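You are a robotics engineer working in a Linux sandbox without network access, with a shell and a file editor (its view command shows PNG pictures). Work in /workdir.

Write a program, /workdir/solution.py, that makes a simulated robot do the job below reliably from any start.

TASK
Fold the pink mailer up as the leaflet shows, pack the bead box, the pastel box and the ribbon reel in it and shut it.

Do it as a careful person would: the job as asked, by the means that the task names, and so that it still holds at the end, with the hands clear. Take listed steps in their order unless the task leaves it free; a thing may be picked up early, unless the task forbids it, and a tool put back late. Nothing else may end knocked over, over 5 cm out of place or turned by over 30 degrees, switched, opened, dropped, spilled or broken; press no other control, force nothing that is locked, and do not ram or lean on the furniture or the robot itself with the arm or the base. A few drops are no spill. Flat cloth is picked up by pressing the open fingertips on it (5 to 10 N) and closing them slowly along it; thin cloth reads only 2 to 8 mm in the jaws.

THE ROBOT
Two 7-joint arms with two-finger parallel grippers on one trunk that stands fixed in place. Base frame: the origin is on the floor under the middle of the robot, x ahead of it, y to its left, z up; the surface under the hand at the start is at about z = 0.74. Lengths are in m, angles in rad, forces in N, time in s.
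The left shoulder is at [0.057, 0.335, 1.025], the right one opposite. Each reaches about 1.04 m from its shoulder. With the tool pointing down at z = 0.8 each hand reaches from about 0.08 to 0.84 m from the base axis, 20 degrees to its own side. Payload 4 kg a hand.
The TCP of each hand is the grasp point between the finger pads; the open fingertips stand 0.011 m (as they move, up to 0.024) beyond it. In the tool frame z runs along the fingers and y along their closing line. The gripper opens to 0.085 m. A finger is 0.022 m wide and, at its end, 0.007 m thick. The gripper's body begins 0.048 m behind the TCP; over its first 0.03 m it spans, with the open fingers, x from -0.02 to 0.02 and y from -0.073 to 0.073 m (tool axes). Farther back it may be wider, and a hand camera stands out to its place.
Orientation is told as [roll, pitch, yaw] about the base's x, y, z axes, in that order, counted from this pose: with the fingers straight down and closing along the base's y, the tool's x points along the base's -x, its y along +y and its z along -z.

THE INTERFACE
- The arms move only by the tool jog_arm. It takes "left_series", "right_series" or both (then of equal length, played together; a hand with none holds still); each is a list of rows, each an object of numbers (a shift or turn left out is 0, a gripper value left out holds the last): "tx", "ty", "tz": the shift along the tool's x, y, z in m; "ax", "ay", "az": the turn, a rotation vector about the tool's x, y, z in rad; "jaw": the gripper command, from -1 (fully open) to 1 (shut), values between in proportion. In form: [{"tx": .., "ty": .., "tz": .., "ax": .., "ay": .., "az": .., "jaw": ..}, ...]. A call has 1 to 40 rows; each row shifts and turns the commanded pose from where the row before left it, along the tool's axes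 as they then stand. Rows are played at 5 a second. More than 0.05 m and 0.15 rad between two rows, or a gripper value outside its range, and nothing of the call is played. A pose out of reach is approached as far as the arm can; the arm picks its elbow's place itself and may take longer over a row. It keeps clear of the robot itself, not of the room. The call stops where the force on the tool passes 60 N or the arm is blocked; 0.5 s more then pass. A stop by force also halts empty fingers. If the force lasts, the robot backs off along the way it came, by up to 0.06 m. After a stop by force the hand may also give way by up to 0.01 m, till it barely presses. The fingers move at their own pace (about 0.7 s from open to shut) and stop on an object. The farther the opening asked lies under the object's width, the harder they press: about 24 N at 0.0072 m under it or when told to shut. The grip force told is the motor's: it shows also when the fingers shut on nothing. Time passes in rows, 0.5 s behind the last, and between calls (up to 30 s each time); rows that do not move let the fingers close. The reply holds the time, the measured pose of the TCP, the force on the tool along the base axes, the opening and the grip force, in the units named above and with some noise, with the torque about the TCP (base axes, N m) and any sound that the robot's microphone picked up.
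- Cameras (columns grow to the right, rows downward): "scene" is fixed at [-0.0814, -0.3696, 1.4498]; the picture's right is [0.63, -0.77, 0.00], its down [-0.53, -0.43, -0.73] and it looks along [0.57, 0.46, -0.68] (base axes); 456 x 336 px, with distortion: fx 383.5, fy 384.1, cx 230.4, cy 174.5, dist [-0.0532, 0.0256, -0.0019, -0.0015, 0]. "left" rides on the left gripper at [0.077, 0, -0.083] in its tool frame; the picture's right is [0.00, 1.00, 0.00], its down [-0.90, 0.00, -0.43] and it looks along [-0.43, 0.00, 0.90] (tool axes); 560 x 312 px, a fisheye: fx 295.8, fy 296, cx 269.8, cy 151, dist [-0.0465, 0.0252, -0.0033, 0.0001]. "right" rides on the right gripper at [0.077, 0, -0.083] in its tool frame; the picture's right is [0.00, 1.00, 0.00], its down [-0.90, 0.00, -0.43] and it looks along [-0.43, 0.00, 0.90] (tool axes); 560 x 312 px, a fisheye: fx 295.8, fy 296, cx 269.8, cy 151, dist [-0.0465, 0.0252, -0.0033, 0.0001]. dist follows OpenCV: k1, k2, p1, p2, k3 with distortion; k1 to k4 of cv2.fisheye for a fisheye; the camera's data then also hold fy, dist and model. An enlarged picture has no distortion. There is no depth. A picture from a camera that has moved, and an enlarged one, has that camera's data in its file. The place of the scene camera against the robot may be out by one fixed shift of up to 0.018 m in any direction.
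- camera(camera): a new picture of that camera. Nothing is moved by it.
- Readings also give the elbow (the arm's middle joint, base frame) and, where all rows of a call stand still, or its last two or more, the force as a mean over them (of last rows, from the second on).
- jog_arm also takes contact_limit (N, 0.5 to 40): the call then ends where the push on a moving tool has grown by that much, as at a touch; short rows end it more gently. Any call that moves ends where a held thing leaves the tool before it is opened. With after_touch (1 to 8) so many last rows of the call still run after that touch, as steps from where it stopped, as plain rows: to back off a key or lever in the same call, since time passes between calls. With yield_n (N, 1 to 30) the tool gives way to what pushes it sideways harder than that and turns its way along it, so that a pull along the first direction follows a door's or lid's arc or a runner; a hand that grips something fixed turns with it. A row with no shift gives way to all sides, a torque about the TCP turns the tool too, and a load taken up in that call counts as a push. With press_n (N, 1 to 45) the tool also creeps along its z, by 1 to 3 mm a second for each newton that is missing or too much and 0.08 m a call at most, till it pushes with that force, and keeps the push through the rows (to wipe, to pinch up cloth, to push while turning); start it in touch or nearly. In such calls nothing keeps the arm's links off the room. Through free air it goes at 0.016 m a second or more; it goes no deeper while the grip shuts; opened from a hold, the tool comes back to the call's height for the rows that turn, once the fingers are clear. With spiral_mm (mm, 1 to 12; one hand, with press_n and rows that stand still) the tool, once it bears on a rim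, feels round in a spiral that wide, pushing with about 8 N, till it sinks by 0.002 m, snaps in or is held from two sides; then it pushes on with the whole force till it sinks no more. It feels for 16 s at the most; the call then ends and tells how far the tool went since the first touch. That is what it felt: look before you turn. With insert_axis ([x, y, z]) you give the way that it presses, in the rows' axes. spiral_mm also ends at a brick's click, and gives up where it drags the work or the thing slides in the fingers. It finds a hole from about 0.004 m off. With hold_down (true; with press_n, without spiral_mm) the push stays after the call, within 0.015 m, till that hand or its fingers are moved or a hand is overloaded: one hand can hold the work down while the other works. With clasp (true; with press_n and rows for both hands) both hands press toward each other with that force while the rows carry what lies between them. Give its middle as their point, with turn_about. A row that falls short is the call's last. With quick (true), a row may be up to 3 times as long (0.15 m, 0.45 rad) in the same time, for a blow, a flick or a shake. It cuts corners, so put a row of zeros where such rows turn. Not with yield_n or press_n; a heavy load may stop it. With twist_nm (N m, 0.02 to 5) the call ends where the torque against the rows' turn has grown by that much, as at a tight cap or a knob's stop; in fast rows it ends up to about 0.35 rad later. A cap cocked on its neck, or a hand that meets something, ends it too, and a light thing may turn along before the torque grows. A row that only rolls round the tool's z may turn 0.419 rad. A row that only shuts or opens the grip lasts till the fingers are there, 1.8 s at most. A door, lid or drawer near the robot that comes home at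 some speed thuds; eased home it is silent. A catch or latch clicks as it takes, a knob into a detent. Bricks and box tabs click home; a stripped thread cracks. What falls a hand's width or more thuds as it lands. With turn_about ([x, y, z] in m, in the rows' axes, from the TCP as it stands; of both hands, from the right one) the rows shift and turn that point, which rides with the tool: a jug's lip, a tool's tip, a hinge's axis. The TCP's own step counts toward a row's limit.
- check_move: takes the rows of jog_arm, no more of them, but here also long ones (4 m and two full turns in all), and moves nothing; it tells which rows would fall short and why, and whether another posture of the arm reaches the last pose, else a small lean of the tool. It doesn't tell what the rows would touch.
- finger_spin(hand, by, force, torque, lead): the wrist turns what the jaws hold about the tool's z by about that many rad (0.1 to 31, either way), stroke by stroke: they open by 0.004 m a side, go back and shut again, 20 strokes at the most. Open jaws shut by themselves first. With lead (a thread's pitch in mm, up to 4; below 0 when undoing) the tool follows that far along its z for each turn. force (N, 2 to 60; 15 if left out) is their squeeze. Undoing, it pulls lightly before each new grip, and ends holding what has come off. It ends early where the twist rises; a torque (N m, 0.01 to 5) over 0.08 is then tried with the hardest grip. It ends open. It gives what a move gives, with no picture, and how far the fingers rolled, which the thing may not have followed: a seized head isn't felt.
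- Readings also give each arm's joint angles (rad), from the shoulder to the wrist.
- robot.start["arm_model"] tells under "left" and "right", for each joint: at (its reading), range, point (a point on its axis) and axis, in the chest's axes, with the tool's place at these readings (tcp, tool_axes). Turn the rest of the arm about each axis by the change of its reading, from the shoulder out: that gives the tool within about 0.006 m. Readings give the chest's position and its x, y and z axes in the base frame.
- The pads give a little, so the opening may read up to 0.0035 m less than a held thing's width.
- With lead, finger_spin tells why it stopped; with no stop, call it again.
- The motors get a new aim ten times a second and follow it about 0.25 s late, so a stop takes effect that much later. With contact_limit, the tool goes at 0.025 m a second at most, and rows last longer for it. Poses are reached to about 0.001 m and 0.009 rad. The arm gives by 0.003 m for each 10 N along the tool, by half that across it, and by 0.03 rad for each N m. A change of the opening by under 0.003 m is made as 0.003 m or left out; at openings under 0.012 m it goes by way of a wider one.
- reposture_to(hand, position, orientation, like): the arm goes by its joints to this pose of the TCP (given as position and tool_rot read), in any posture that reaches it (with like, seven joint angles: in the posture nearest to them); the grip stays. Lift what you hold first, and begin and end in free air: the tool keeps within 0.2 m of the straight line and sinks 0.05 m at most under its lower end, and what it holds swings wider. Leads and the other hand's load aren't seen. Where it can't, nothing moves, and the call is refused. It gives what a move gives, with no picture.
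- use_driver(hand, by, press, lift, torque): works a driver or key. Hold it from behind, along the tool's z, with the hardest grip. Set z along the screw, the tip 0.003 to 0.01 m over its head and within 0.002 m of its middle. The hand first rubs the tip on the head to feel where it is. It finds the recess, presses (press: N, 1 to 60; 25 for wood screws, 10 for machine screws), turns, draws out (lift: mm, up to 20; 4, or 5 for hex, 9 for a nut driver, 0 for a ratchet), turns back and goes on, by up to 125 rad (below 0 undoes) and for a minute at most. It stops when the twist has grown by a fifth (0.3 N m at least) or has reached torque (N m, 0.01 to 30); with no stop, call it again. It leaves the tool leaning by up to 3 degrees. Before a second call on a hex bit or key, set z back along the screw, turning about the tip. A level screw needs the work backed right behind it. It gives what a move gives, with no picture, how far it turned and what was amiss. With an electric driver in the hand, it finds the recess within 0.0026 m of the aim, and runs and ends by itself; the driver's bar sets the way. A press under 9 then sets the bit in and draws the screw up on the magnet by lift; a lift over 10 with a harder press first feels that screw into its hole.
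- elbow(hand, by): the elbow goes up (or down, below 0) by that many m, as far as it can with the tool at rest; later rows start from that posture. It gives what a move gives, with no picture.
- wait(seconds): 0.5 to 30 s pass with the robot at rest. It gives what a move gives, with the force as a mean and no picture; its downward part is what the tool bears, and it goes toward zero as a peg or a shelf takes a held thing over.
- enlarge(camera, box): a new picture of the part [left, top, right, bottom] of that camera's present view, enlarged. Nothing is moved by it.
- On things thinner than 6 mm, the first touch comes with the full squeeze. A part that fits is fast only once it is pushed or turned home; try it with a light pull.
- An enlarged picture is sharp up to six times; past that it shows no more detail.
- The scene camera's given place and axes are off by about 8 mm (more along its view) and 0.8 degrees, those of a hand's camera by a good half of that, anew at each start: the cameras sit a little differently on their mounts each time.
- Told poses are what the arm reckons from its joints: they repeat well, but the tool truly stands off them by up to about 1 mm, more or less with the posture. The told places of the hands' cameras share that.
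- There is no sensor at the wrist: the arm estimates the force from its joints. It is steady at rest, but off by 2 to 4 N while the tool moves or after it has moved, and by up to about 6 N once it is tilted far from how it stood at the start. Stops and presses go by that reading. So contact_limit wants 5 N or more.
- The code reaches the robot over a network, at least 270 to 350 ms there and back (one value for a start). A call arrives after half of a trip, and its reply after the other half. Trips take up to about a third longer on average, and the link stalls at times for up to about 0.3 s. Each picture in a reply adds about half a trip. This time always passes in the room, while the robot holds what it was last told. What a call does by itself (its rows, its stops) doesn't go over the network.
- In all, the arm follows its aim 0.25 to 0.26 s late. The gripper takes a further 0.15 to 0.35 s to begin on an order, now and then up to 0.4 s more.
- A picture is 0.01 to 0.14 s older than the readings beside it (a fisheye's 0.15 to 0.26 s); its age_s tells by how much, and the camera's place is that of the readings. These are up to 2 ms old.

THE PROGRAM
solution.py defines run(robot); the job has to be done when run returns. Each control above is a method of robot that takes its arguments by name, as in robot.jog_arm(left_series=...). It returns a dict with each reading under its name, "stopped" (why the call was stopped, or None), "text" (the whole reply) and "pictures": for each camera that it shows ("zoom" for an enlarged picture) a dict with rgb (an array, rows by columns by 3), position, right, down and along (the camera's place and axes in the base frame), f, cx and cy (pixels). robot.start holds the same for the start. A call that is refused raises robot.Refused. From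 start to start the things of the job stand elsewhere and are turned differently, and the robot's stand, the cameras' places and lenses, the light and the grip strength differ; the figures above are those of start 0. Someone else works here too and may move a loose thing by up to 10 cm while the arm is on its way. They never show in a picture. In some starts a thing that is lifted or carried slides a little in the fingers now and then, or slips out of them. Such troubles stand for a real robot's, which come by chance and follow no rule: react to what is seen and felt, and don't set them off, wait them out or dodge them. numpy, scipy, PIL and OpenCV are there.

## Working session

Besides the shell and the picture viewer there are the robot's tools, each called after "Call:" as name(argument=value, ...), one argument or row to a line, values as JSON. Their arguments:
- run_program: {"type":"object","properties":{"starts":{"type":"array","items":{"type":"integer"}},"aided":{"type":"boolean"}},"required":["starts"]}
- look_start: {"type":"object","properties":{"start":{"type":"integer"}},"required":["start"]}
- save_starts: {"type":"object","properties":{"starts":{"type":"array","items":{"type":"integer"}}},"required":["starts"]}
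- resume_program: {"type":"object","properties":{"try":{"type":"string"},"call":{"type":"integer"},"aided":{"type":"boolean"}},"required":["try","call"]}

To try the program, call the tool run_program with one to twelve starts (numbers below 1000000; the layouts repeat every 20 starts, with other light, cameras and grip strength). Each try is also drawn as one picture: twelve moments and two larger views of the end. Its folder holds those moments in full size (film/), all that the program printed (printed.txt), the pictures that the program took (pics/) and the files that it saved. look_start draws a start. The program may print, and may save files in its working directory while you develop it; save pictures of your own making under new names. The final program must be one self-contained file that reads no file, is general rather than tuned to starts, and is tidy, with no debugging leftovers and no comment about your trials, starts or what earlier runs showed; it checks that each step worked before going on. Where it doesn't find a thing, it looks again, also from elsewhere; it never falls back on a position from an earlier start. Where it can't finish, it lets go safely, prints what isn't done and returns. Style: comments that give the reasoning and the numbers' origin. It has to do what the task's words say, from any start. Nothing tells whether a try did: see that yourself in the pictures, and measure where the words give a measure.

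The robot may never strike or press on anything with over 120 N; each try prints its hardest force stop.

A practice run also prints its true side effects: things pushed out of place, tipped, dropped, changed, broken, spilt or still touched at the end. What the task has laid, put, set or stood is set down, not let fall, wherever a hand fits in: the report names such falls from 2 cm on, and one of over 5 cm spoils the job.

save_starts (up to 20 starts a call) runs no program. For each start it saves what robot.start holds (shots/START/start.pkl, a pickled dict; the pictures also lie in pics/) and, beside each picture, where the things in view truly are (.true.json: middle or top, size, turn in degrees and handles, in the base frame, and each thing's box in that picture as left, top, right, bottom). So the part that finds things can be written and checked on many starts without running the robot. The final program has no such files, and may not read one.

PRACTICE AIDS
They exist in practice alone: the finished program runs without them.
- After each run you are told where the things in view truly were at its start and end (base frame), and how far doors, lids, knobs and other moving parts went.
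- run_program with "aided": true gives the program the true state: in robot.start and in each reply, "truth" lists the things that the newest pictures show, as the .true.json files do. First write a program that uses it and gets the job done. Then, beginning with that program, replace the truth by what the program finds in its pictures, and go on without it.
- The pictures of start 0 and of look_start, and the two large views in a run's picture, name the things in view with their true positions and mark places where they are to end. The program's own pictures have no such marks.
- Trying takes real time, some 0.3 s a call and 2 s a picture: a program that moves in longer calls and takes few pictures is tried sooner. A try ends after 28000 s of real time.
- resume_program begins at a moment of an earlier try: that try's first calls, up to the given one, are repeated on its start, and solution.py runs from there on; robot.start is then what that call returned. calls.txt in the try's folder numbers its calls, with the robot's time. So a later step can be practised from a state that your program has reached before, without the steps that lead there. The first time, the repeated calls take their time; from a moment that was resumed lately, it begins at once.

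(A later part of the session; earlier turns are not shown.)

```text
truly, parts that move: pink mailer right lid wing turns from 90 (shut) to 0 (open) degrees: 0 at the start, 0 to 164.3 on the way, 96.8 at the end; pink mailer left outer wall turns from 90 (shut) to 0 (open) degrees: -0 at the start, -0 to 90.4 on the way, 89.6 at the end; pink mailer left wall top turns from 90 (shut) to 0 (open) degrees: 0 at the start, 0 to 99.7 on the way, 93.9 at the end; pink mailer left inner wall turns from 90 (shut) to 0 (open) degrees: 0 at the start, 0 to 98.9 on the way, 85.4 at the end; pink mailer left front ear turns from 90 (shut) to 0 (open) degrees: -0 at the start, -7.4 to 165 on the way, 89.5 at the end; pink mailer right back ear turns from 90 (shut) to 0 (open) degrees: 0 at the start, -43.5 to 159.5 on the way, 89.5 at the end; pink mailer left back ear turns from 90 (shut) to 0 (open) degrees: 0 at the start, -43.5 to 156.2 on the way, 89.5 at the end; pink mailer right inner wall turns from 90 (shut) to 0 (open) degrees: 0 at the start, 0 to 110 on the way, 87.1 at the end
Trouble with the front wall: a finger came down on something.
Trouble with the back wall: the right hand has lost its hold.
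The mailer is folded, packed and shut.

start 443: the program ran to its end; ended at 772 s after 360 calls; force stops 0; side effects: none; picture: runs/054_start443/film.png
truly, at the start (base frame, m): pink mailer middle [0.367, -0.047, 0.741], turned -91.0 degrees; bead box middle [0.429, -0.339, 0.749], turned -127.0 degrees; pink mailer inside top [0.371, -0.047, 0.743], turned -91.0 degrees; pastel box middle [0.508, 0.242, 0.748], turned 124.0 degrees; ribbon reel middle [0.54, -0.253, 0.749], turned -97.0 degrees; owl wing middle [0.488, -0.565, 0.745], turned -76.0 degrees; pink mailer left back ear middle [0.458, 0.067, 0.741], turned to 0.0 degrees (shut 90.0, open 0.0); pink mailer left wall top middle [0.37, 0.113, 0.741], turned to 0.0 degrees (shut 90.0, open 0.0); pink mailer left outer wall middle [0.369, 0.078, 0.741], turned to -0.0 degrees (shut 90.0, open 0.0); owl beak middle [0.596, -0.581, 0.745], turned -55.0 degrees; pink mailer left inner wall middle [0.371, 0.147, 0.741], turned to 0.0 degrees (shut 90.0, open 0.0); pink mailer left lid wing middle [0.549, 0.055, 0.741], turned to 0.0 degrees (shut 90.0, open 0.0); pink mailer back wall middle [0.458, -0.049, 0.741], turned to -0.0 degrees (shut 90.0, open 0.0); pink mailer left front ear middle [0.28, 0.071, 0.741], turned to -0.0 degrees (shut 90.0, open 0.0); pink mailer lid middle [0.546, -0.05, 0.741], turned to -0.0 degrees (shut 90.0, open 0.0); pink mailer right inner wall middle [0.363, -0.241, 0.741], turned to 0.0 degrees (shut 90.0, open 0.0)
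truly, at the end (base frame, m): pink mailer right wall top middle [0.461, -0.083, 0.805], turned to 89.5 degrees (shut 90.0, open 0.0); pink mailer left wall top middle [0.464, 0.098, 0.804], turned to 90.7 degrees (shut 90.0, open 0.0); pink mailer right outer wall middle [0.461, -0.086, 0.773], turned to 89.6 degrees (shut 90.0, open 0.0); pink mailer left outer wall middle [0.464, 0.101, 0.773], turned to 89.6 degrees (shut 90.0, open 0.0); pink mailer left front ear middle [0.431, 0.098, 0.772], turned to 89.5 degrees (shut 90.0, open 0.0); pink mailer right inner wall middle [0.461, -0.079, 0.774], turned to 89.9 degrees (shut 90.0, open 0.0); pink mailer right lid wing middle [0.462, -0.071, 0.779], turned to 97.2 degrees (shut 90.0, open 0.0); pink mailer left inner wall middle [0.464, 0.094, 0.773], turned to 88.6 degrees (shut 90.0, open 0.0); pink mailer left lid wing middle [0.465, 0.087, 0.779], turned to 96.7 degrees (shut 90.0, open 0.0); pink mailer lid middle [0.463, 0.008, 0.802], turned to 91.1 degrees (shut 90.0, open 0.0); pink mailer front wall middle [0.403, 0.009, 0.773], turned to 89.3 degrees (shut 90.0, open 0.0); pink mailer tuck flap middle [0.406, 0.009, 0.772], turned to 88.5 degrees (shut 90.0, open 0.0); pink mailer back wall middle [0.521, 0.007, 0.773], turned to 91.1 degrees (shut 90.0, open 0.0); mailer leaflet middle [0.777, -0.053, 0.873], turned -92.0 degrees; owl wing middle [0.488, -0.565, 0.745], turned -76.0 degrees; teal t-shirt middle [0.434, 0.611, 0.763], its own corners (two of the hem, then the upper outer ends) [[0.353, 0.569, 0.742], [0.436, 0.531, 0.755], [0.51, 0.541, 0.751], [0.373, 0.7, 0.741]], the middle of its top edge [0.545, 0.608, 0.754], 24% lying open
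truly, parts that move: pink mailer left back ear turns from 90 (shut) to 0 (open) degrees: 0 at the start, -33.4 to 159.8 on the way, 89.5 at the end; pink mailer left wall top turns from 90 (shut) to 0 (open) degrees: 0 at the start, 0 to 99.6 on the way, 90.7 at the end; pink mailer left outer wall turns from 90 (shut) to 0 (open) degrees: -0 at the start, -0.5 to 90.4 on the way, 89.6 at the end; pink mailer left inner wall turns from 90 (shut) to 0 (open) degrees: 0 at the start, 0 to 109.7 on the way, 88.6 at the end; pink mailer left lid wing turns from 90 (shut) to 0 (open) degrees: 0 at the start, 0 to 164 on the way, 96.7 at the end; pink mailer back wall turns from 90 (shut) to 0 (open) degrees: -0 at the start, -0 to 149.7 on the way, 91.1 at the end; pink mailer left front ear turns from 90 (shut) to 0 (open) degrees: -0 at the start, -5.7 to 165.6 on the way, 89.5 at the end; pink mailer lid turns from 90 (shut) to 0 (open) degrees: -0 at the start, -3.9 to 91.1 on the way, 91.1 at the end
Trouble with packing the bead box: the bead box is not square between the fingers.
The mailer is folded, packed and shut.

start 444: the program ran to its end; ended at 737 s after 349 calls; force stops 0; side effects: none; picture: runs/054_start444/film.png
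truly, at the start (base frame, m): pink mailer middle [0.444, -0.015, 0.741], turned -67.0 degrees; bead box middle [0.739, -0.185, 0.749], turned -23.0 degrees; pink mailer inside top [0.448, -0.014, 0.743], turned -67.0 degrees; pastel box middle [0.543, 0.345, 0.748], turned -25.0 degrees; ribbon reel middle [0.619, -0.251, 0.749], turned 66.0 degrees; pink mailer right inner wall middle [0.521, -0.194, 0.741], turned to 0.0 degrees (shut 90.0, open 0.0); pink mailer right wall top middle [0.508, -0.162, 0.741], turned to 0.0 degrees (shut 90.0, open 0.0); pink mailer right outer wall middle [0.494, -0.13, 0.741], turned to -0.0 degrees (shut 90.0, open 0.0); pink mailer left back ear middle [0.48, 0.127, 0.741], turned to 0.0 degrees (shut 90.0, open 0.0); pink mailer left lid wing middle [0.568, 0.153, 0.741], turned to 0.0 degrees (shut 90.0, open 0.0); pink mailer right front ear middle [0.408, -0.157, 0.741], turned to -0.0 degrees (shut 90.0, open 0.0); pink mailer right back ear middle [0.572, -0.087, 0.741], turned to 0.0 degrees (shut 90.0, open 0.0); pink mailer left inner wall middle [0.367, 0.163, 0.741], turned to 0.0 degrees (shut 90.0, open 0.0); pink mailer left wall top middle [0.381, 0.131, 0.741], turned to 0.0 degrees (shut 90.0, open 0.0); pink mailer left outer wall middle [0.395, 0.099, 0.741], turned to -0.0 degrees (shut 90.0, open 0.0); pink mailer lid middle [0.609, 0.056, 0.741], turned to -0.0 degrees (shut 90.0, open 0.0)
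truly, at the end (base frame, m): pink mailer right wall top middle [0.477, -0.085, 0.804], turned to 92.3 degrees (shut 90.0, open 0.0); pink mailer left wall top middle [0.478, 0.096, 0.804], turned to 92.8 degrees (shut 90.0, open 0.0); pink mailer right outer wall middle [0.477, -0.088, 0.773], turned to 89.6 degrees (shut 90.0, open 0.0); pink mailer left outer wall middle [0.478, 0.099, 0.773], turned to 89.6 degrees (shut 90.0, open 0.0); pink mailer left front ear middle [0.445, 0.096, 0.772], turned to 89.5 degrees (shut 90.0, open 0.0); pink mailer right lid wing middle [0.478, -0.074, 0.779], turned to 95.8 degrees (shut 90.0, open 0.0); pink mailer right inner wall middle [0.477, -0.081, 0.773], turned to 87.0 degrees (shut 90.0, open 0.0); pink mailer left inner wall middle [0.478, 0.092, 0.773], turned to 86.6 degrees (shut 90.0, open 0.0); pink mailer lid middle [0.478, 0.005, 0.802], turned to 90.9 degrees (shut 90.0, open 0.0); pink mailer tuck flap middle [0.421, 0.006, 0.772], turned to 88.7 degrees (shut 90.0, open 0.0); pink mailer front wall middle [0.418, 0.006, 0.773], turned to 89.2 degrees (shut 90.0, open 0.0); pink mailer back wall middle [0.536, 0.005, 0.773], turned to 91.1 degrees (shut 90.0, open 0.0); owl wing middle [0.588, -0.465, 0.745], turned -76.0 degrees; owl beak middle [0.696, -0.481, 0.745], turned -55.0 degrees
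truly, parts that move: pink mailer right inner wall turns from 90 (shut) to 0 (open) degrees: 0 at the start, 0 to 110.4 on the way, 87 at the end; pink mailer right wall top turns from 90 (shut) to 0 (open) degrees: 0 at the start, 0 to 98 on the way, 92.3 at the end; pink mailer right outer wall turns from 90 (shut) to 0 (open) degrees: -0 at the start, -0.1 to 90.4 on the way, 89.6 at the end; pink mailer left back ear turns from 90 (shut) to 0 (open) degrees: 0 at the start, -33.1 to 158.7 on the way, 89.5 at the end; pink mailer left lid wing turns from 90 (shut) to 0 (open) degrees: 0 at the start, 0 to 163.7 on the way, 96.1 at the end; pink mailer right front ear turns from 90 (shut) to 0 (open) degrees: -0 at the start, -7.7 to 163.3 on the way, 89.5 at the end; pink mailer right back ear turns from 90 (shut) to 0 (open) degrees: 0 at the start, -33.1 to 157.2 on the way, 89.5 at the end; pink mailer left inner wall turns from 90 (shut) to 0 (open) degrees: 0 at the start, 0 to 109.4 on the way, 86.6 at the end
Trouble with packing the ribbon reel: the ribbon reel is not square between the fingers.
The mailer is folded, packed and shut.

start 445: the program ran to its end; ended at 867 s after 401 calls; force stops 0; side effects: none; picture: runs/054_start445/film.png
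truly, at the start (base frame, m): pink mailer middle [0.408, -0.083, 0.741], turned -93.0 degrees; bead box middle [0.591, -0.332, 0.749], turned -98.0 degrees; pink mailer inside top [0.412, -0.083, 0.743], turned -93.0 degrees; pastel box middle [0.553, 0.197, 0.748], turned -132.0 degrees; ribbon reel middle [0.49, -0.357, 0.749], turned 153.0 degrees; pink mailer left outer wall middle [0.415, 0.042, 0.741], turned to -0.0 degrees (shut 90.0, open 0.0); pink mailer left front ear middle [0.325, 0.039, 0.741], turned to -0.0 degrees (shut 90.0, open 0.0); pink mailer left wall top middle [0.417, 0.077, 0.741], turned to 0.0 degrees (shut 90.0, open 0.0); pink mailer left inner wall middle [0.419, 0.111, 0.741], turned to 0.0 degrees (shut 90.0, open 0.0); pink mailer front wall middle [0.317, -0.077, 0.741], turned to 0.0 degrees (shut 90.0, open 0.0); pink mailer left back ear middle [0.503, 0.028, 0.741], turned to 0.0 degrees (shut 90.0, open 0.0); pink mailer back wall middle [0.498, -0.088, 0.741], turned to -0.0 degrees (shut 90.0, open 0.0); pink mailer left lid wing middle [0.594, 0.012, 0.741], turned to 0.0 degrees (shut 90.0, open 0.0); pink mailer right front ear middle [0.312, -0.193, 0.741], turned to -0.0 degrees (shut 90.0, open 0.0); owl wing middle [0.538, -0.615, 0.745], turned -76.0 degrees; pink mailer right outer wall middle [0.4, -0.207, 0.741], turned to -0.0 degrees (shut 90.0, open 0.0)
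truly, at the end (base frame, m): pink mailer left wall top middle [0.467, 0.086, 0.805], turned to 89.8 degrees (shut 90.0, open 0.0); pink mailer right wall top middle [0.471, -0.094, 0.805], turned to 80.9 degrees (shut 90.0, open 0.0); pink mailer left outer wall middle [0.467, 0.089, 0.773], turned to 89.6 degrees (shut 90.0, open 0.0); pink mailer right outer wall middle [0.471, -0.098, 0.773], turned to 89.6 degrees (shut 90.0, open 0.0); pink mailer left front ear middle [0.434, 0.085, 0.772], turned to 89.5 degrees (shut 90.0, open 0.0); pink mailer right inner wall middle [0.471, -0.091, 0.775], turned to 98.4 degrees (shut 90.0, open 0.0); pink mailer left inner wall middle [0.467, 0.082, 0.774], turned to 89.5 degrees (shut 90.0, open 0.0); pink mailer left lid wing middle [0.468, 0.076, 0.779], turned to 95.2 degrees (shut 90.0, open 0.0); pink mailer right lid wing middle [0.471, -0.085, 0.779], turned to 93.8 degrees (shut 90.0, open 0.0); pink mailer lid middle [0.469, -0.004, 0.802], turned to 91.0 degrees (shut 90.0, open 0.0); pink mailer front wall middle [0.41, -0.005, 0.773], turned to 89.2 degrees (shut 90.0, open 0.0); pink mailer tuck flap middle [0.413, -0.005, 0.772], turned to 88.6 degrees (shut 90.0, open 0.0); pink mailer back wall middle [0.527, -0.003, 0.773], turned to 91.2 degrees (shut 90.0, open 0.0); teal t-shirt middle [0.484, 0.561, 0.763], its own corners (two of the hem, then the upper outer ends) [[0.403, 0.519, 0.742], [0.486, 0.481, 0.755], [0.56, 0.491, 0.751], [0.423, 0.65, 0.741]], the middle of its top edge [0.595, 0.558, 0.754], 24% lying open; mailer leaflet middle [0.831, -0.065, 0.873], turned -89.0 degrees; owl wing middle [0.538, -0.615, 0.745], turned -76.0 degrees
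truly, parts that move: pink mailer left outer wall turns from 90 (shut) to 0 (open) degrees: -0 at the start, -0 to 90.4 on the way, 89.6 at the end; pink mailer left front ear turns from 90 (shut) to 0 (open) degrees: -0 at the start, -8.7 to 163.1 on the way, 89.5 at the end; pink mailer left wall top turns from 90 (shut) to 0 (open) degrees: 0 at the start, 0 to 99.7 on the way, 89.8 at the end; pink mailer left inner wall turns from 90 (shut) to 0 (open) degrees: 0 at the start, 0 to 110 on the way, 89.5 at the end; pink mailer front wall turns from 90 (shut) to 0 (open) degrees: 0 at the start, 0 to 139 on the way, 89.2 at the end; pink mailer left back ear turns from 90 (shut) to 0 (open) degrees: 0 at the start, -30.4 to 157 on the way, 89.5 at the end; pink mailer back wall turns from 90 (shut) to 0 (open) degrees: -0 at the start, -0 to 148.9 on the way, 91.2 at the end; pink mailer left lid wing turns from 90 (shut) to 0 (open) degrees: 0 at the start, 0 to 162.3 on the way, 95.2 at the end
The mailer is folded, packed and shut.

start 446: the program ran to its end; ended at 861 s after 406 calls; force stops 0; side effects: none; picture: runs/054_start446/film.png
truly, at the start (base frame, m): pink mailer middle [0.312, -0.087, 0.741], turned -97.0 degrees; bead box middle [0.577, -0.339, 0.749], turned -51.0 degrees; pink mailer inside top [0.316, -0.087, 0.743], turned -97.0 degrees; pastel box middle [0.614, 0.185, 0.748], turned 133.0 degrees; ribbon reel middle [0.435, -0.324, 0.749], turned -86.0 degrees; pink mailer left outer wall middle [0.328, 0.037, 0.741], turned to -0.0 degrees (shut 90.0, open 0.0); pink mailer left wall top middle [0.332, 0.072, 0.741], turned to 0.0 degrees (shut 90.0, open 0.0); pink mailer left back ear middle [0.415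, 0.017, 0.741], turned to 0.0 degrees (shut 90.0, open 0.0); pink mailer left inner wall middle [0.337, 0.106, 0.741], turned to 0.0 degrees (shut 90.0, open 0.0); pink mailer left front ear middle [0.238, 0.04, 0.741], turned to -0.0 degrees (shut 90.0, open 0.0); pink mailer left lid wing middle [0.504, -0.005, 0.741], turned to 0.0 degrees (shut 90.0, open 0.0); pink mailer back wall middle [0.402, -0.098, 0.741], turned to -0.0 degrees (shut 90.0, open 0.0); pink mailer right lid wing middle [0.477, -0.214, 0.741], turned to 0.0 degrees (shut 90.0, open 0.0); pink mailer right back ear middle [0.386, -0.213, 0.741], turned to 0.0 degrees (shut 90.0, open 0.0); pink mailer front wall middle [0.222, -0.075, 0.741], turned to 0.0 degrees (shut 90.0, open 0.0); pink mailer lid middle [0.49, -0.109, 0.741], turned to -0.0 degrees (shut 90.0, open 0.0)
truly, at the end (base frame, m): pink mailer right wall top middle [0.459, -0.093, 0.804], turned to 92.2 degrees (shut 90.0, open 0.0); pink mailer left wall top middle [0.46, 0.087, 0.804], turned to 92.7 degrees (shut 90.0, open 0.0); pink mailer right outer wall middle [0.459, -0.097, 0.773], turned to 89.6 degrees (shut 90.0, open 0.0); pink mailer left outer wall middle [0.46, 0.09, 0.773], turned to 89.6 degrees (shut 90.0, open 0.0); pink mailer left front ear middle [0.427, 0.087, 0.772], turned to 89.5 degrees (shut 90.0, open 0.0); pink mailer right lid wing middle [0.459, -0.083, 0.779], turned to 95.3 degrees (shut 90.0, open 0.0); pink mailer right inner wall middle [0.459, -0.089, 0.773], turned to 87.1 degrees (shut 90.0, open 0.0); pink mailer left lid wing middle [0.46, 0.077, 0.779], turned to 94.5 degrees (shut 90.0, open 0.0); pink mailer left inner wall middle [0.46, 0.083, 0.773], turned to 86.7 degrees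 (shut 90.0, open 0.0); pink mailer lid middle [0.46, -0.003, 0.803], turned to 90.6 degrees (shut 90.0, open 0.0); pink mailer tuck flap middle [0.403, -0.003, 0.773], turned to 89.0 degrees (shut 90.0, open 0.0); pink mailer front wall middle [0.4, -0.003, 0.773], turned to 89.2 degrees (shut 90.0, open 0.0); pink mailer back wall middle [0.518, -0.003, 0.773], turned to 91.2 degrees (shut 90.0, open 0.0); mailer leaflet middle [0.776, -0.094, 0.873], turned -88.0 degrees; teal t-shirt middle [0.434, 0.561, 0.763], its own corners (two of the hem, then the upper outer ends) [[0.353, 0.519, 0.742], [0.436, 0.481, 0.755], [0.51, 0.491, 0.751], [0.373, 0.65, 0.741]], the middle of its top edge [0.545, 0.558, 0.754], 24% lying open
truly, parts that move: pink mailer left outer wall turns from 90 (shut) to 0 (open) degrees: -0 at the start, -0 to 90.4 on the way, 89.6 at the end; pink mailer left wall top turns from 90 (shut) to 0 (open) degrees: 0 at the start, 0 to 99.7 on the way, 92.7 at the end; pink mailer left back ear turns from 90 (shut) to 0 (open) degrees: 0 at the start, -35.4 to 156.9 on the way, 89.5 at the end; pink mailer left inner wall turns from 90 (shut) to 0 (open) degrees: 0 at the start, 0 to 109.9 on the way, 86.7 at the end; pink mailer left front ear turns from 90 (shut) to 0 (open) degrees: -0 at the start, -4.4 to 165 on the way, 89.5 at the end; pink mailer left lid wing turns from 90 (shut) to 0 (open) degrees: 0 at the start, 0 to 160.5 on the way, 94.5 at the end; pink mailer back wall turns from 90 (shut) to 0 (open) degrees: -0 at the start, -0 to 150.1 on the way, 91.2 at the end; pink mailer right lid wing turns from 90 (shut) to 0 (open) degrees: 0 at the start, 0 to 162.1 on the way, 95.3 at the end
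The mailer is folded, packed and shut.

start 447: the program ran to its end; ended at 802 s after 371 calls; force stops 0; side effects: none; picture: runs/054_start447/film.png
truly, at the start (base frame, m): pink mailer middle [0.489, 0.045, 0.741], turned -100.0 degrees; bead box middle [0.467, -0.297, 0.749], turned 166.0 degrees; pink mailer inside top [0.493, 0.044, 0.743], turned -100.0 degrees; pastel box middle [0.672, 0.197, 0.748], turned -154.0 degrees; ribbon reel middle [0.592, -0.24, 0.749], turned 47.0 degrees; pink mailer right inner wall middle [0.456, -0.147, 0.741], turned to 0.0 degrees (shut 90.0, open 0.0); pink mailer right wall top middle [0.462, -0.113, 0.741], turned to 0.0 degrees (shut 90.0, open 0.0); pink mailer left front ear middle [0.421, 0.174, 0.741], turned to -0.0 degrees (shut 90.0, open 0.0); pink mailer right back ear middle [0.557, -0.085, 0.741], turned to 0.0 degrees (shut 90.0, open 0.0); pink mailer left outer wall middle [0.51, 0.168, 0.741], turned to -0.0 degrees (shut 90.0, open 0.0); pink mailer front wall middle [0.4, 0.06, 0.741], turned to 0.0 degrees (shut 90.0, open 0.0); owl wing middle [0.638, -0.515, 0.745], turned -76.0 degrees; pink mailer left wall top middle [0.516, 0.202, 0.741], turned to 0.0 degrees (shut 90.0, open 0.0); pink mailer right lid wing middle [0.649, -0.09, 0.741], turned to 0.0 degrees (shut 90.0, open 0.0); pink mailer right outer wall middle [0.468, -0.079, 0.741], turned to -0.0 degrees (shut 90.0, open 0.0); pink mailer left inner wall middle [0.522, 0.236, 0.741], turned to 0.0 degrees (shut 90.0, open 0.0)
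truly, at the end (base frame, m): pink mailer right wall top middle [0.477, -0.089, 0.804], turned to 91.3 degrees (shut 90.0, open 0.0); pink mailer left wall top middle [0.482, 0.091, 0.804], turned to 92.8 degrees (shut 90.0, open 0.0); pink mailer right outer wall middle [0.477, -0.092, 0.773], turned to 89.6 degrees (shut 90.0, open 0.0); pink mailer left front ear middle [0.449, 0.092, 0.772], turned to 89.5 degrees (shut 90.0, open 0.0); pink mailer left outer wall middle [0.482, 0.095, 0.773], turned to 89.6 degrees (shut 90.0, open 0.0); pink mailer right lid wing middle [0.478, -0.079, 0.779], turned to 94.3 degrees (shut 90.0, open 0.0); pink mailer right inner wall middle [0.477, -0.085, 0.773], turned to 88.1 degrees (shut 90.0, open 0.0); pink mailer left lid wing middle [0.482, 0.081, 0.779], turned to 94.2 degrees (shut 90.0, open 0.0); pink mailer left inner wall middle [0.482, 0.087, 0.773], turned to 86.5 degrees (shut 90.0, open 0.0); pink mailer lid middle [0.48, 0.001, 0.803], turned to 90.8 degrees (shut 90.0, open 0.0); pink mailer tuck flap middle [0.423, 0.003, 0.773], turned to 88.8 degrees (shut 90.0, open 0.0); pink mailer front wall middle [0.42, 0.003, 0.773], turned to 89.3 degrees (shut 90.0, open 0.0); pink mailer back wall middle [0.538, -0.001, 0.773], turned to 91.1 degrees (shut 90.0, open 0.0); owl wing middle [0.638, -0.515, 0.745], turned -76.0 degrees
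truly, parts that move: pink mailer right inner wall turns from 90 (shut) to 0 (open) degrees: 0 at the start, 0 to 109.5 on the way, 88.1 at the end; pink mailer right wall top turns from 90 (shut) to 0 (open) degrees: 0 at the start, 0 to 97.6 on the way, 91.3 at the end; pink mailer left front ear turns from 90 (shut) to 0 (open) degrees: -0 at the start, -0.2 to 166.7 on the way, 89.5 at the end; pink mailer right back ear turns from 90 (shut) to 0 (open) degrees: 0 at the start, -31.2 to 157.8 on the way, 89.5 at the end; pink mailer left outer wall turns from 90 (shut) to 0 (open) degrees: -0 at the start, -0 to 90.4 on the way, 89.6 at the end; pink mailer front wall turns from 90 (shut) to 0 (open) degrees: 0 at the start, 0 to 134.1 on the way, 89.3 at the end; pink mailer left wall top turns from 90 (shut) to 0 (open) degrees: 0 at the start, 0 to 99.6 on the way, 92.8 at the end; pink mailer right lid wing turns from 90 (shut) to 0 (open) degrees: 0 at the start, 0 to 159.9 on the way, 94.3 at the end
The mailer is folded, packed and shut.

start 448: the program ran to its end; ended at 713 s after 334 calls; force stops 0; side effects: none; picture: runs/054_start448/film.png
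truly, at the start (base frame, m): pink mailer middle [0.481, -0.072, 0.741], turned -60.0 degrees; bead box middle [0.507, -0.364, 0.749], turned 115.0 degrees; pink mailer inside top [0.484, -0.07, 0.743], turned -60.0 degrees; pastel box middle [0.692, 0.231, 0.748], turned -44.0 degrees; ribbon reel middle [0.629, -0.36, 0.749], turned -29.0 degrees; pink mailer left lid wing middle [0.585, 0.109, 0.741], turned to 0.0 degrees (shut 90.0, open 0.0); pink mailer left back ear middle [0.501, 0.073, 0.741], turned to 0.0 degrees (shut 90.0, open 0.0); pink mailer left wall top middle [0.401, 0.067, 0.741], turned to 0.0 degrees (shut 90.0, open 0.0); pink mailer left inner wall middle [0.384, 0.096, 0.741], turned to 0.0 degrees (shut 90.0, open 0.0); pink mailer left outer wall middle [0.419, 0.036, 0.741], turned to -0.0 degrees (shut 90.0, open 0.0); pink mailer right front ear middle [0.461, -0.217, 0.741], turned to -0.0 degrees (shut 90.0, open 0.0); pink mailer lid middle [0.637, 0.017, 0.741], turned to -0.0 degrees (shut 90.0, open 0.0); pink mailer back wall middle [0.56, -0.027, 0.741], turned to -0.0 degrees (shut 90.0, open 0.0); pink mailer right wall top middle [0.56, -0.211, 0.741], turned to 0.0 degrees (shut 90.0, open 0.0); pink mailer right inner wall middle [0.577, -0.241, 0.741], turned to 0.0 degrees (shut 90.0, open 0.0); pink mailer right outer wall middle [0.543, -0.181, 0.741], turned to -0.0 degrees (shut 90.0, open 0.0)
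truly, at the end (base frame, m): pink mailer right wall top middle [0.479, -0.107, 0.804], turned to 92.1 degrees (shut 90.0, open 0.0); pink mailer left wall top middle [0.485, 0.073, 0.804], turned to 92.9 degrees (shut 90.0, open 0.0); pink mailer right outer wall middle [0.479, -0.11, 0.773], turned to 89.6 degrees (shut 90.0, open 0.0); pink mailer left front ear middle [0.452, 0.074, 0.772], turned to 89.5 degrees (shut 90.0, open 0.0); pink mailer left outer wall middle [0.485, 0.077, 0.773], turned to 89.6 degrees (shut 90.0, open 0.0); pink mailer right inner wall middle [0.48, -0.103, 0.773], turned to 87.2 degrees (shut 90.0, open 0.0); pink mailer right lid wing middle [0.48, -0.096, 0.779], turned to 96.2 degrees (shut 90.0, open 0.0); pink mailer left inner wall middle [0.485, 0.069, 0.773], turned to 86.4 degrees (shut 90.0, open 0.0); pink mailer lid middle [0.483, -0.017, 0.802], turned to 91.2 degrees (shut 90.0, open 0.0); pink mailer front wall middle [0.423, -0.015, 0.773], turned to 89.2 degrees (shut 90.0, open 0.0); pink mailer tuck flap middle [0.426, -0.015, 0.772], turned to 88.4 degrees (shut 90.0, open 0.0); pink mailer back wall middle [0.541, -0.019, 0.773], turned to 91.1 degrees (shut 90.0, open 0.0); teal t-shirt middle [0.534, 0.561, 0.763], its own corners (two of the hem, then the upper outer ends) [[0.453, 0.519, 0.742], [0.536, 0.481, 0.755], [0.61, 0.491, 0.751], [0.473, 0.65, 0.741]], the middle of its top edge [0.645, 0.558, 0.754], 24% lying open; mailer leaflet middle [0.878, -0.172, 0.873], turned -91.0 degrees; owl wing middle [0.588, -0.615, 0.745], turned -76.0 degrees
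truly, parts that move: pink mailer left lid wing turns from 90 (shut) to 0 (open) degrees: 0 at the start, 0 to 161 on the way, 94.6 at the end; pink mailer left back ear turns from 90 (shut) to 0 (open) degrees: 0 at the start, -32.4 to 157.7 on the way, 89.5 at the end; pink mailer left wall top turns from 90 (shut) to 0 (open) degrees: 0 at the start, 0 to 99.7 on the way, 92.9 at the end; pink mailer left inner wall turns from 90 (shut) to 0 (open) degrees: 0 at the start, 0 to 109.9 on the way, 86.4 at the end; pink mailer left outer wall turns from 90 (shut) to 0 (open) degrees: -0 at the start, -0 to 90.4 on the way, 89.6 at the end; pink mailer right front ear turns from 90 (shut) to 0 (open) degrees: -0 at the start, -6.1 to 163.1 on the way, 89.5 at the end; pink mailer lid turns from 90 (shut) to 0 (open) degrees: -0 at the start, -3.8 to 91.2 on the way, 91.2 at the end; pink mailer back wall turns from 90 (shut) to 0 (open) degrees: -0 at the start, -0 to 149.5 on the way, 91.1 at the end
The mailer is folded, packed and shut.

start 449: the program ran to its end; ended at 903 s after 413 calls; force stops 1, the hardest at 60 N; side effects: none; picture: runs/054_start449/film.png
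truly, at the start (base frame, m): pink mailer middle [0.453, 0.08, 0.741], turned 27.0 degrees; bead box middle [0.272, -0.222, 0.749], turned 44.0 degrees; pink mailer inside top [0.451, 0.083, 0.743], turned 27.0 degrees; pastel box middle [0.59, 0.286, 0.748], turned 124.0 degrees; ribbon reel middle [0.504, -0.208, 0.749], turned -17.0 degrees; pink mailer right back ear middle [0.515, 0.212, 0.741], turned to 0.0 degrees (shut 90.0, open 0.0); pink mailer right outer wall middle [0.564, 0.137, 0.741], turned to -0.0 degrees (shut 90.0, open 0.0); pink mailer right wall top middle [0.595, 0.152, 0.741], turned to 0.0 degrees (shut 90.0, open 0.0); pink mailer back wall middle [0.411, 0.16, 0.741], turned to -0.0 degrees (shut 90.0, open 0.0); pink mailer right lid wing middle [0.464, 0.288, 0.741], turned to 0.0 degrees (shut 90.0, open 0.0); pink mailer right inner wall middle [0.625, 0.168, 0.741], turned to 0.0 degrees (shut 90.0, open 0.0); pink mailer lid middle [0.371, 0.239, 0.741], turned to -0.0 degrees (shut 90.0, open 0.0); pink mailer right front ear middle [0.597, 0.053, 0.741], turned to -0.0 degrees (shut 90.0, open 0.0); pink mailer front wall middle [0.494, -0.001, 0.741], turned to 0.0 degrees (shut 90.0, open 0.0); pink mailer tuck flap middle [0.332, 0.315, 0.741], turned to -0.0 degrees (shut 90.0, open 0.0); pink mailer left back ear middle [0.309, 0.106, 0.741], turned to 0.0 degrees (shut 90.0, open 0.0)
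truly, at the end (base frame, m): pink mailer right wall top middle [0.463, -0.033, 0.805], turned to 89.0 degrees (shut 90.0, open 0.0); pink mailer left wall top middle [0.463, 0.148, 0.804], turned to 92.8 degrees (shut 90.0, open 0.0); pink mailer right outer wall middle [0.463, -0.036, 0.773], turned to 89.6 degrees (shut 90.0, open 0.0); pink mailer left outer wall middle [0.463, 0.151, 0.773], turned to 89.6 degrees (shut 90.0, open 0.0); pink mailer left front ear middle [0.43, 0.148, 0.772], turned to 89.5 degrees (shut 90.0, open 0.0); pink mailer right inner wall middle [0.463, -0.029, 0.774], turned to 90.3 degrees (shut 90.0, open 0.0); pink mailer right lid wing middle [0.463, -0.022, 0.779], turned to 95.7 degrees (shut 90.0, open 0.0); pink mailer left inner wall middle [0.463, 0.144, 0.773], turned to 86.6 degrees (shut 90.0, open 0.0); pink mailer lid middle [0.463, 0.057, 0.803], turned to 90.8 degrees (shut 90.0, open 0.0); pink mailer tuck flap middle [0.406, 0.057, 0.773], turned to 88.8 degrees (shut 90.0, open 0.0); pink mailer front wall middle [0.403, 0.057, 0.773], turned to 89.2 degrees (shut 90.0, open 0.0); pink mailer back wall middle [0.521, 0.057, 0.773], turned to 91.1 degrees (shut 90.0, open 0.0); mailer leaflet middle [0.775, 0.017, 0.873], turned -88.0 degrees; teal t-shirt middle [0.433, 0.661, 0.763], its own corners (two of the hem, then the upper outer ends) [[0.353, 0.619, 0.742], [0.436, 0.581, 0.755], [0.51, 0.591, 0.751], [0.373, 0.75, 0.741]], the middle of its top edge [0.545, 0.658, 0.754], 24% lying open; owl beak middle [0.596, -0.531, 0.745], turned -55.0 degrees
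truly, parts that move: pink mailer right back ear turns from 90 (shut) to 0 (open) degrees: 0 at the start, -37.5 to 158.5 on the way, 89.5 at the end; pink mailer right outer wall turns from 90 (shut) to 0 (open) degrees: -0 at the start, -0.1 to 90.4 on the way, 89.6 at the end; pink mailer right wall top turns from 90 (shut) to 0 (open) degrees: 0 at the start, -0.1 to 98.9 on the way, 89 at the end; pink mailer back wall turns from 90 (shut) to 0 (open) degrees: -0 at the start, -0 to 150.6 on the way, 91.1 at the end; pink mailer right lid wing turns from 90 (shut) to 0 (open) degrees: 0 at the start, 0 to 162.6 on the way, 95.7 at the end; pink mailer right inner wall turns from 90 (shut) to 0 (open) degrees: 0 at the start, 0 to 109.4 on the way, 90.3 at the end; pink mailer lid turns from 90 (shut) to 0 (open) degrees: -0 at the start, -4 to 90.8 on the way, 90.8 at the end; pink mailer right front ear turns from 90 (shut) to 0 (open) degrees: -0 at the start, -4.8 to 163.1 on the way, 89.5 at the end
Trouble with the front wall: a move was stopped: stopped in row 11 (right hand): the force on the tool passed its limit at 60 N (the readings are from after the stop); the commanded pose is now the measured one.
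Trouble with the front wall: the front wall's edge slips off the finger.
The mailer is folded, packed and shut.

start 450: the program ran to its end; ended at 748 s after 332 calls; force stops 0; side effects: none; picture: runs/054_start450/film.png
truly, at the start (base frame, m): pink mailer middle [0.412, 0.012, 0.741], turned -141.0 degrees; bead box middle [0.519, -0.35, 0.749], turned -100.0 degrees; pink mailer inside top [0.415, 0.008, 0.743], turned -141.0 degrees; pastel box middle [0.454, 0.259, 0.748], turned 110.0 degrees; ribbon reel middle [0.342, -0.234, 0.749], turned -81.0 degrees; pink mailer left front ear middle [0.446, 0.154, 0.741], turned to -0.0 degrees (shut 90.0, open 0.0); pink mailer left outer wall middle [0.509, 0.09, 0.741], turned to -0.0 degrees (shut 90.0, open 0.0); pink mailer left wall top middle [0.536, 0.112, 0.741], turned to 0.0 degrees (shut 90.0, open 0.0); pink mailer front wall middle [0.355, 0.081, 0.741], turned to 0.0 degrees (shut 90.0, open 0.0); pink mailer left inner wall middle [0.563, 0.134, 0.741], turned to 0.0 degrees (shut 90.0, open 0.0); pink mailer right lid wing middle [0.444, -0.195, 0.741], turned to 0.0 degrees (shut 90.0, open 0.0); pink mailer left back ear middle [0.559, 0.016, 0.741], turned to 0.0 degrees (shut 90.0, open 0.0); pink mailer tuck flap middle [0.579, -0.194, 0.741], turned to -0.0 degrees (shut 90.0, open 0.0); pink mailer back wall middle [0.469, -0.059, 0.741], turned to -0.0 degrees (shut 90.0, open 0.0); pink mailer lid middle [0.525, -0.128, 0.741], turned to -0.0 degrees (shut 90.0, open 0.0); pink mailer right back ear middle [0.378, -0.131, 0.741], turned to 0.0 degrees (shut 90.0, open 0.0)
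truly, at the end (base frame, m): ribbon reel middle [0.343, -0.247, 0.749], turned -81.0 degrees; pink mailer right wall top middle [0.453, -0.062, 0.804], turned to 92.2 degrees (shut 90.0, open 0.0); pink mailer left wall top middle [0.451, 0.118, 0.804], turned to 92.6 degrees (shut 90.0, open 0.0); pink mailer right outer wall middle [0.453, -0.066, 0.773], turned to 89.6 degrees (shut 90.0, open 0.0); pink mailer left outer wall middle [0.451, 0.121, 0.773], turned to 89.6 degrees (shut 90.0, open 0.0); pink mailer left front ear middle [0.418, 0.118, 0.772], turned to 89.5 degrees (shut 90.0, open 0.0); pink mailer right lid wing middle [0.453, -0.052, 0.78], turned to 95.1 degrees (shut 90.0, open 0.0); pink mailer right inner wall middle [0.453, -0.058, 0.773], turned to 87.2 degrees (shut 90.0, open 0.0); pink mailer left inner wall middle [0.451, 0.114, 0.773], turned to 86.8 degrees (shut 90.0, open 0.0); pink mailer lid middle [0.452, 0.028, 0.803], turned to 90.5 degrees (shut 90.0, open 0.0); pink mailer tuck flap middle [0.396, 0.027, 0.773], turned to 89.1 degrees (shut 90.0, open 0.0); pink mailer front wall middle [0.393, 0.027, 0.773], turned to 89.3 degrees (shut 90.0, open 0.0); pink mailer back wall middle [0.51, 0.029, 0.773], turned to 91.0 degrees (shut 90.0, open 0.0); mailer leaflet middle [0.757, 0.014, 0.873], turned -85.0 degrees; teal t-shirt middle [0.434, 0.611, 0.763], its own corners (two of the hem, then the upper outer ends) [[0.353, 0.569, 0.742], [0.436, 0.531, 0.755], [0.51, 0.541, 0.751], [0.373, 0.7, 0.741]], the middle of its top edge [0.545, 0.608, 0.754], 24% lying open; owl wing middle [0.488, -0.565, 0.745], turned -76.0 degrees
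truly, parts that move: pink mailer left front ear turns from 90 (shut) to 0 (open) degrees: -0 at the start, -6.4 to 163.3 on the way, 89.5 at the end; pink mailer left outer wall turns from 90 (shut) to 0 (open) degrees: -0 at the start, -0 to 90.4 on the way, 89.6 at the end; pink mailer left wall top turns from 90 (shut) to 0 (open) degrees: 0 at the start, 0 to 99.1 on the way, 92.6 at the end; pink mailer front wall turns from 90 (shut) to 0 (open) degrees: 0 at the start, 0 to 137.9 on the way, 89.3 at the end; pink mailer left inner wall turns from 90 (shut) to 0 (open) degrees: 0 at the start, 0 to 107.3 on the way, 86.8 at the end; pink mailer right lid wing turns from 90 (shut) to 0 (open) degrees: 0 at the start, 0 to 161.4 on the way, 95.1 at the end; pink mailer left back ear turns from 90 (shut) to 0 (open) degrees: 0 at the start, -33.3 to 157.3 on the way, 89.5 at the end; pink mailer tuck flap turns from 90 (shut) to 0 (open) degrees: -0 at the start, -0.3 to 108.3 on the way, 89.1 at the end
The mailer is folded, packed and shut.

start 451: the program ran to its end; ended at 728 s after 336 calls; force stops 0; side effects: none; picture: runs/054_start451/film.png
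truly, at the start (base frame, m): pink mailer middle [0.406, 0.041, 0.741], turned -82.0 degrees; bead box middle [0.427, -0.313, 0.749], turned 42.0 degrees; pink mailer inside top [0.41, 0.041, 0.743], turned -82.0 degrees; pastel box middle [0.556, 0.334, 0.748], turned -3.0 degrees; ribbon reel middle [0.589, -0.267, 0.749], turned 51.0 degrees; pink mailer left back ear middle [0.479, 0.168, 0.741], turned to 0.0 degrees (shut 90.0, open 0.0); pink mailer left lid wing middle [0.57, 0.169, 0.741], turned to 0.0 degrees (shut 90.0, open 0.0); pink mailer back wall middle [0.495, 0.053, 0.741], turned to -0.0 degrees (shut 90.0, open 0.0); pink mailer lid middle [0.584, 0.064, 0.741], turned to -0.0 degrees (shut 90.0, open 0.0); pink mailer left outer wall middle [0.389, 0.165, 0.741], turned to -0.0 degrees (shut 90.0, open 0.0); pink mailer left wall top middle [0.385, 0.199, 0.741], turned to 0.0 degrees (shut 90.0, open 0.0); pink mailer right inner wall middle [0.431, -0.152, 0.741], turned to 0.0 degrees (shut 90.0, open 0.0); pink mailer left inner wall middle [0.38, 0.233, 0.741], turned to 0.0 degrees (shut 90.0, open 0.0); pink mailer tuck flap middle [0.668, 0.076, 0.741], turned to -0.0 degrees (shut 90.0, open 0.0); pink mailer right wall top middle [0.427, -0.118, 0.741], turned to 0.0 degrees (shut 90.0, open 0.0); pink mailer right back ear middle [0.509, -0.063, 0.741], turned to 0.0 degrees (shut 90.0, open 0.0)
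truly, at the end (base frame, m): pink mailer left wall top middle [0.468, 0.092, 0.804], turned to 92.7 degrees (shut 90.0, open 0.0); pink mailer right wall top middle [0.465, -0.089, 0.804], turned to 92.0 degrees (shut 90.0, open 0.0); pink mailer left outer wall middle [0.468, 0.095, 0.773], turned to 89.6 degrees (shut 90.0, open 0.0); pink mailer left front ear middle [0.435, 0.092, 0.772], turned to 89.5 degrees (shut 90.0, open 0.0); pink mailer right outer wall middle [0.465, -0.092, 0.773], turned to 89.6 degrees (shut 90.0, open 0.0); pink mailer left inner wall middle [0.468, 0.088, 0.773], turned to 86.6 degrees (shut 90.0, open 0.0); pink mailer right lid wing middle [0.466, -0.079, 0.779], turned to 94.0 degrees (shut 90.0, open 0.0); pink mailer right inner wall middle [0.465, -0.085, 0.773], turned to 87.3 degrees (shut 90.0, open 0.0); pink mailer lid middle [0.467, 0.002, 0.802], turned to 91.1 degrees (shut 90.0, open 0.0); pink mailer front wall middle [0.407, 0.003, 0.773], turned to 89.2 degrees (shut 90.0, open 0.0); pink mailer tuck flap middle [0.41, 0.003, 0.772], turned to 88.6 degrees (shut 90.0, open 0.0); pink mailer back wall middle [0.525, 0.001, 0.773], turned to 91.1 degrees (shut 90.0, open 0.0); owl wing middle [0.538, -0.515, 0.745], turned -76.0 degrees; owl beak middle [0.646, -0.531, 0.745], turned -55.0 degrees; mailer leaflet middle [0.824, -0.04, 0.873], turned -93.0 degrees
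truly, parts that move: pink mailer left back ear turns from 90 (shut) to 0 (open) degrees: 0 at the start, -36.9 to 154.9 on the way, 89.5 at the end; pink mailer left lid wing turns from 90 (shut) to 0 (open) degrees: 0 at the start, 0 to 158.1 on the way, 93.2 at the end; pink mailer back wall turns from 90 (shut) to 0 (open) degrees: -0 at the start, -0 to 150.5 on the way, 91.1 at the end; pink mailer lid turns from 90 (shut) to 0 (open) degrees: -0 at the start, -3.6 to 91.1 on the way, 91.1 at the end; pink mailer left outer wall turns from 90 (shut) to 0 (open) degrees: -0 at the start, -0 to 90.4 on the way, 89.6 at the end; pink mailer left wall top turns from 90 (shut) to 0 (open) degrees: 0 at the start, 0 to 99.5 on the way, 92.7 at the end; pink mailer right inner wall turns from 90 (shut) to 0 (open) degrees: 0 at the start, 0 to 109.4 on the way, 87.3 at the end; pink mailer left inner wall turns from 90 (shut) to 0 (open) degrees: 0 at the start, 0 to 109.6 on the way, 86.6 at the end
The mailer is folded, packed and shut.
```

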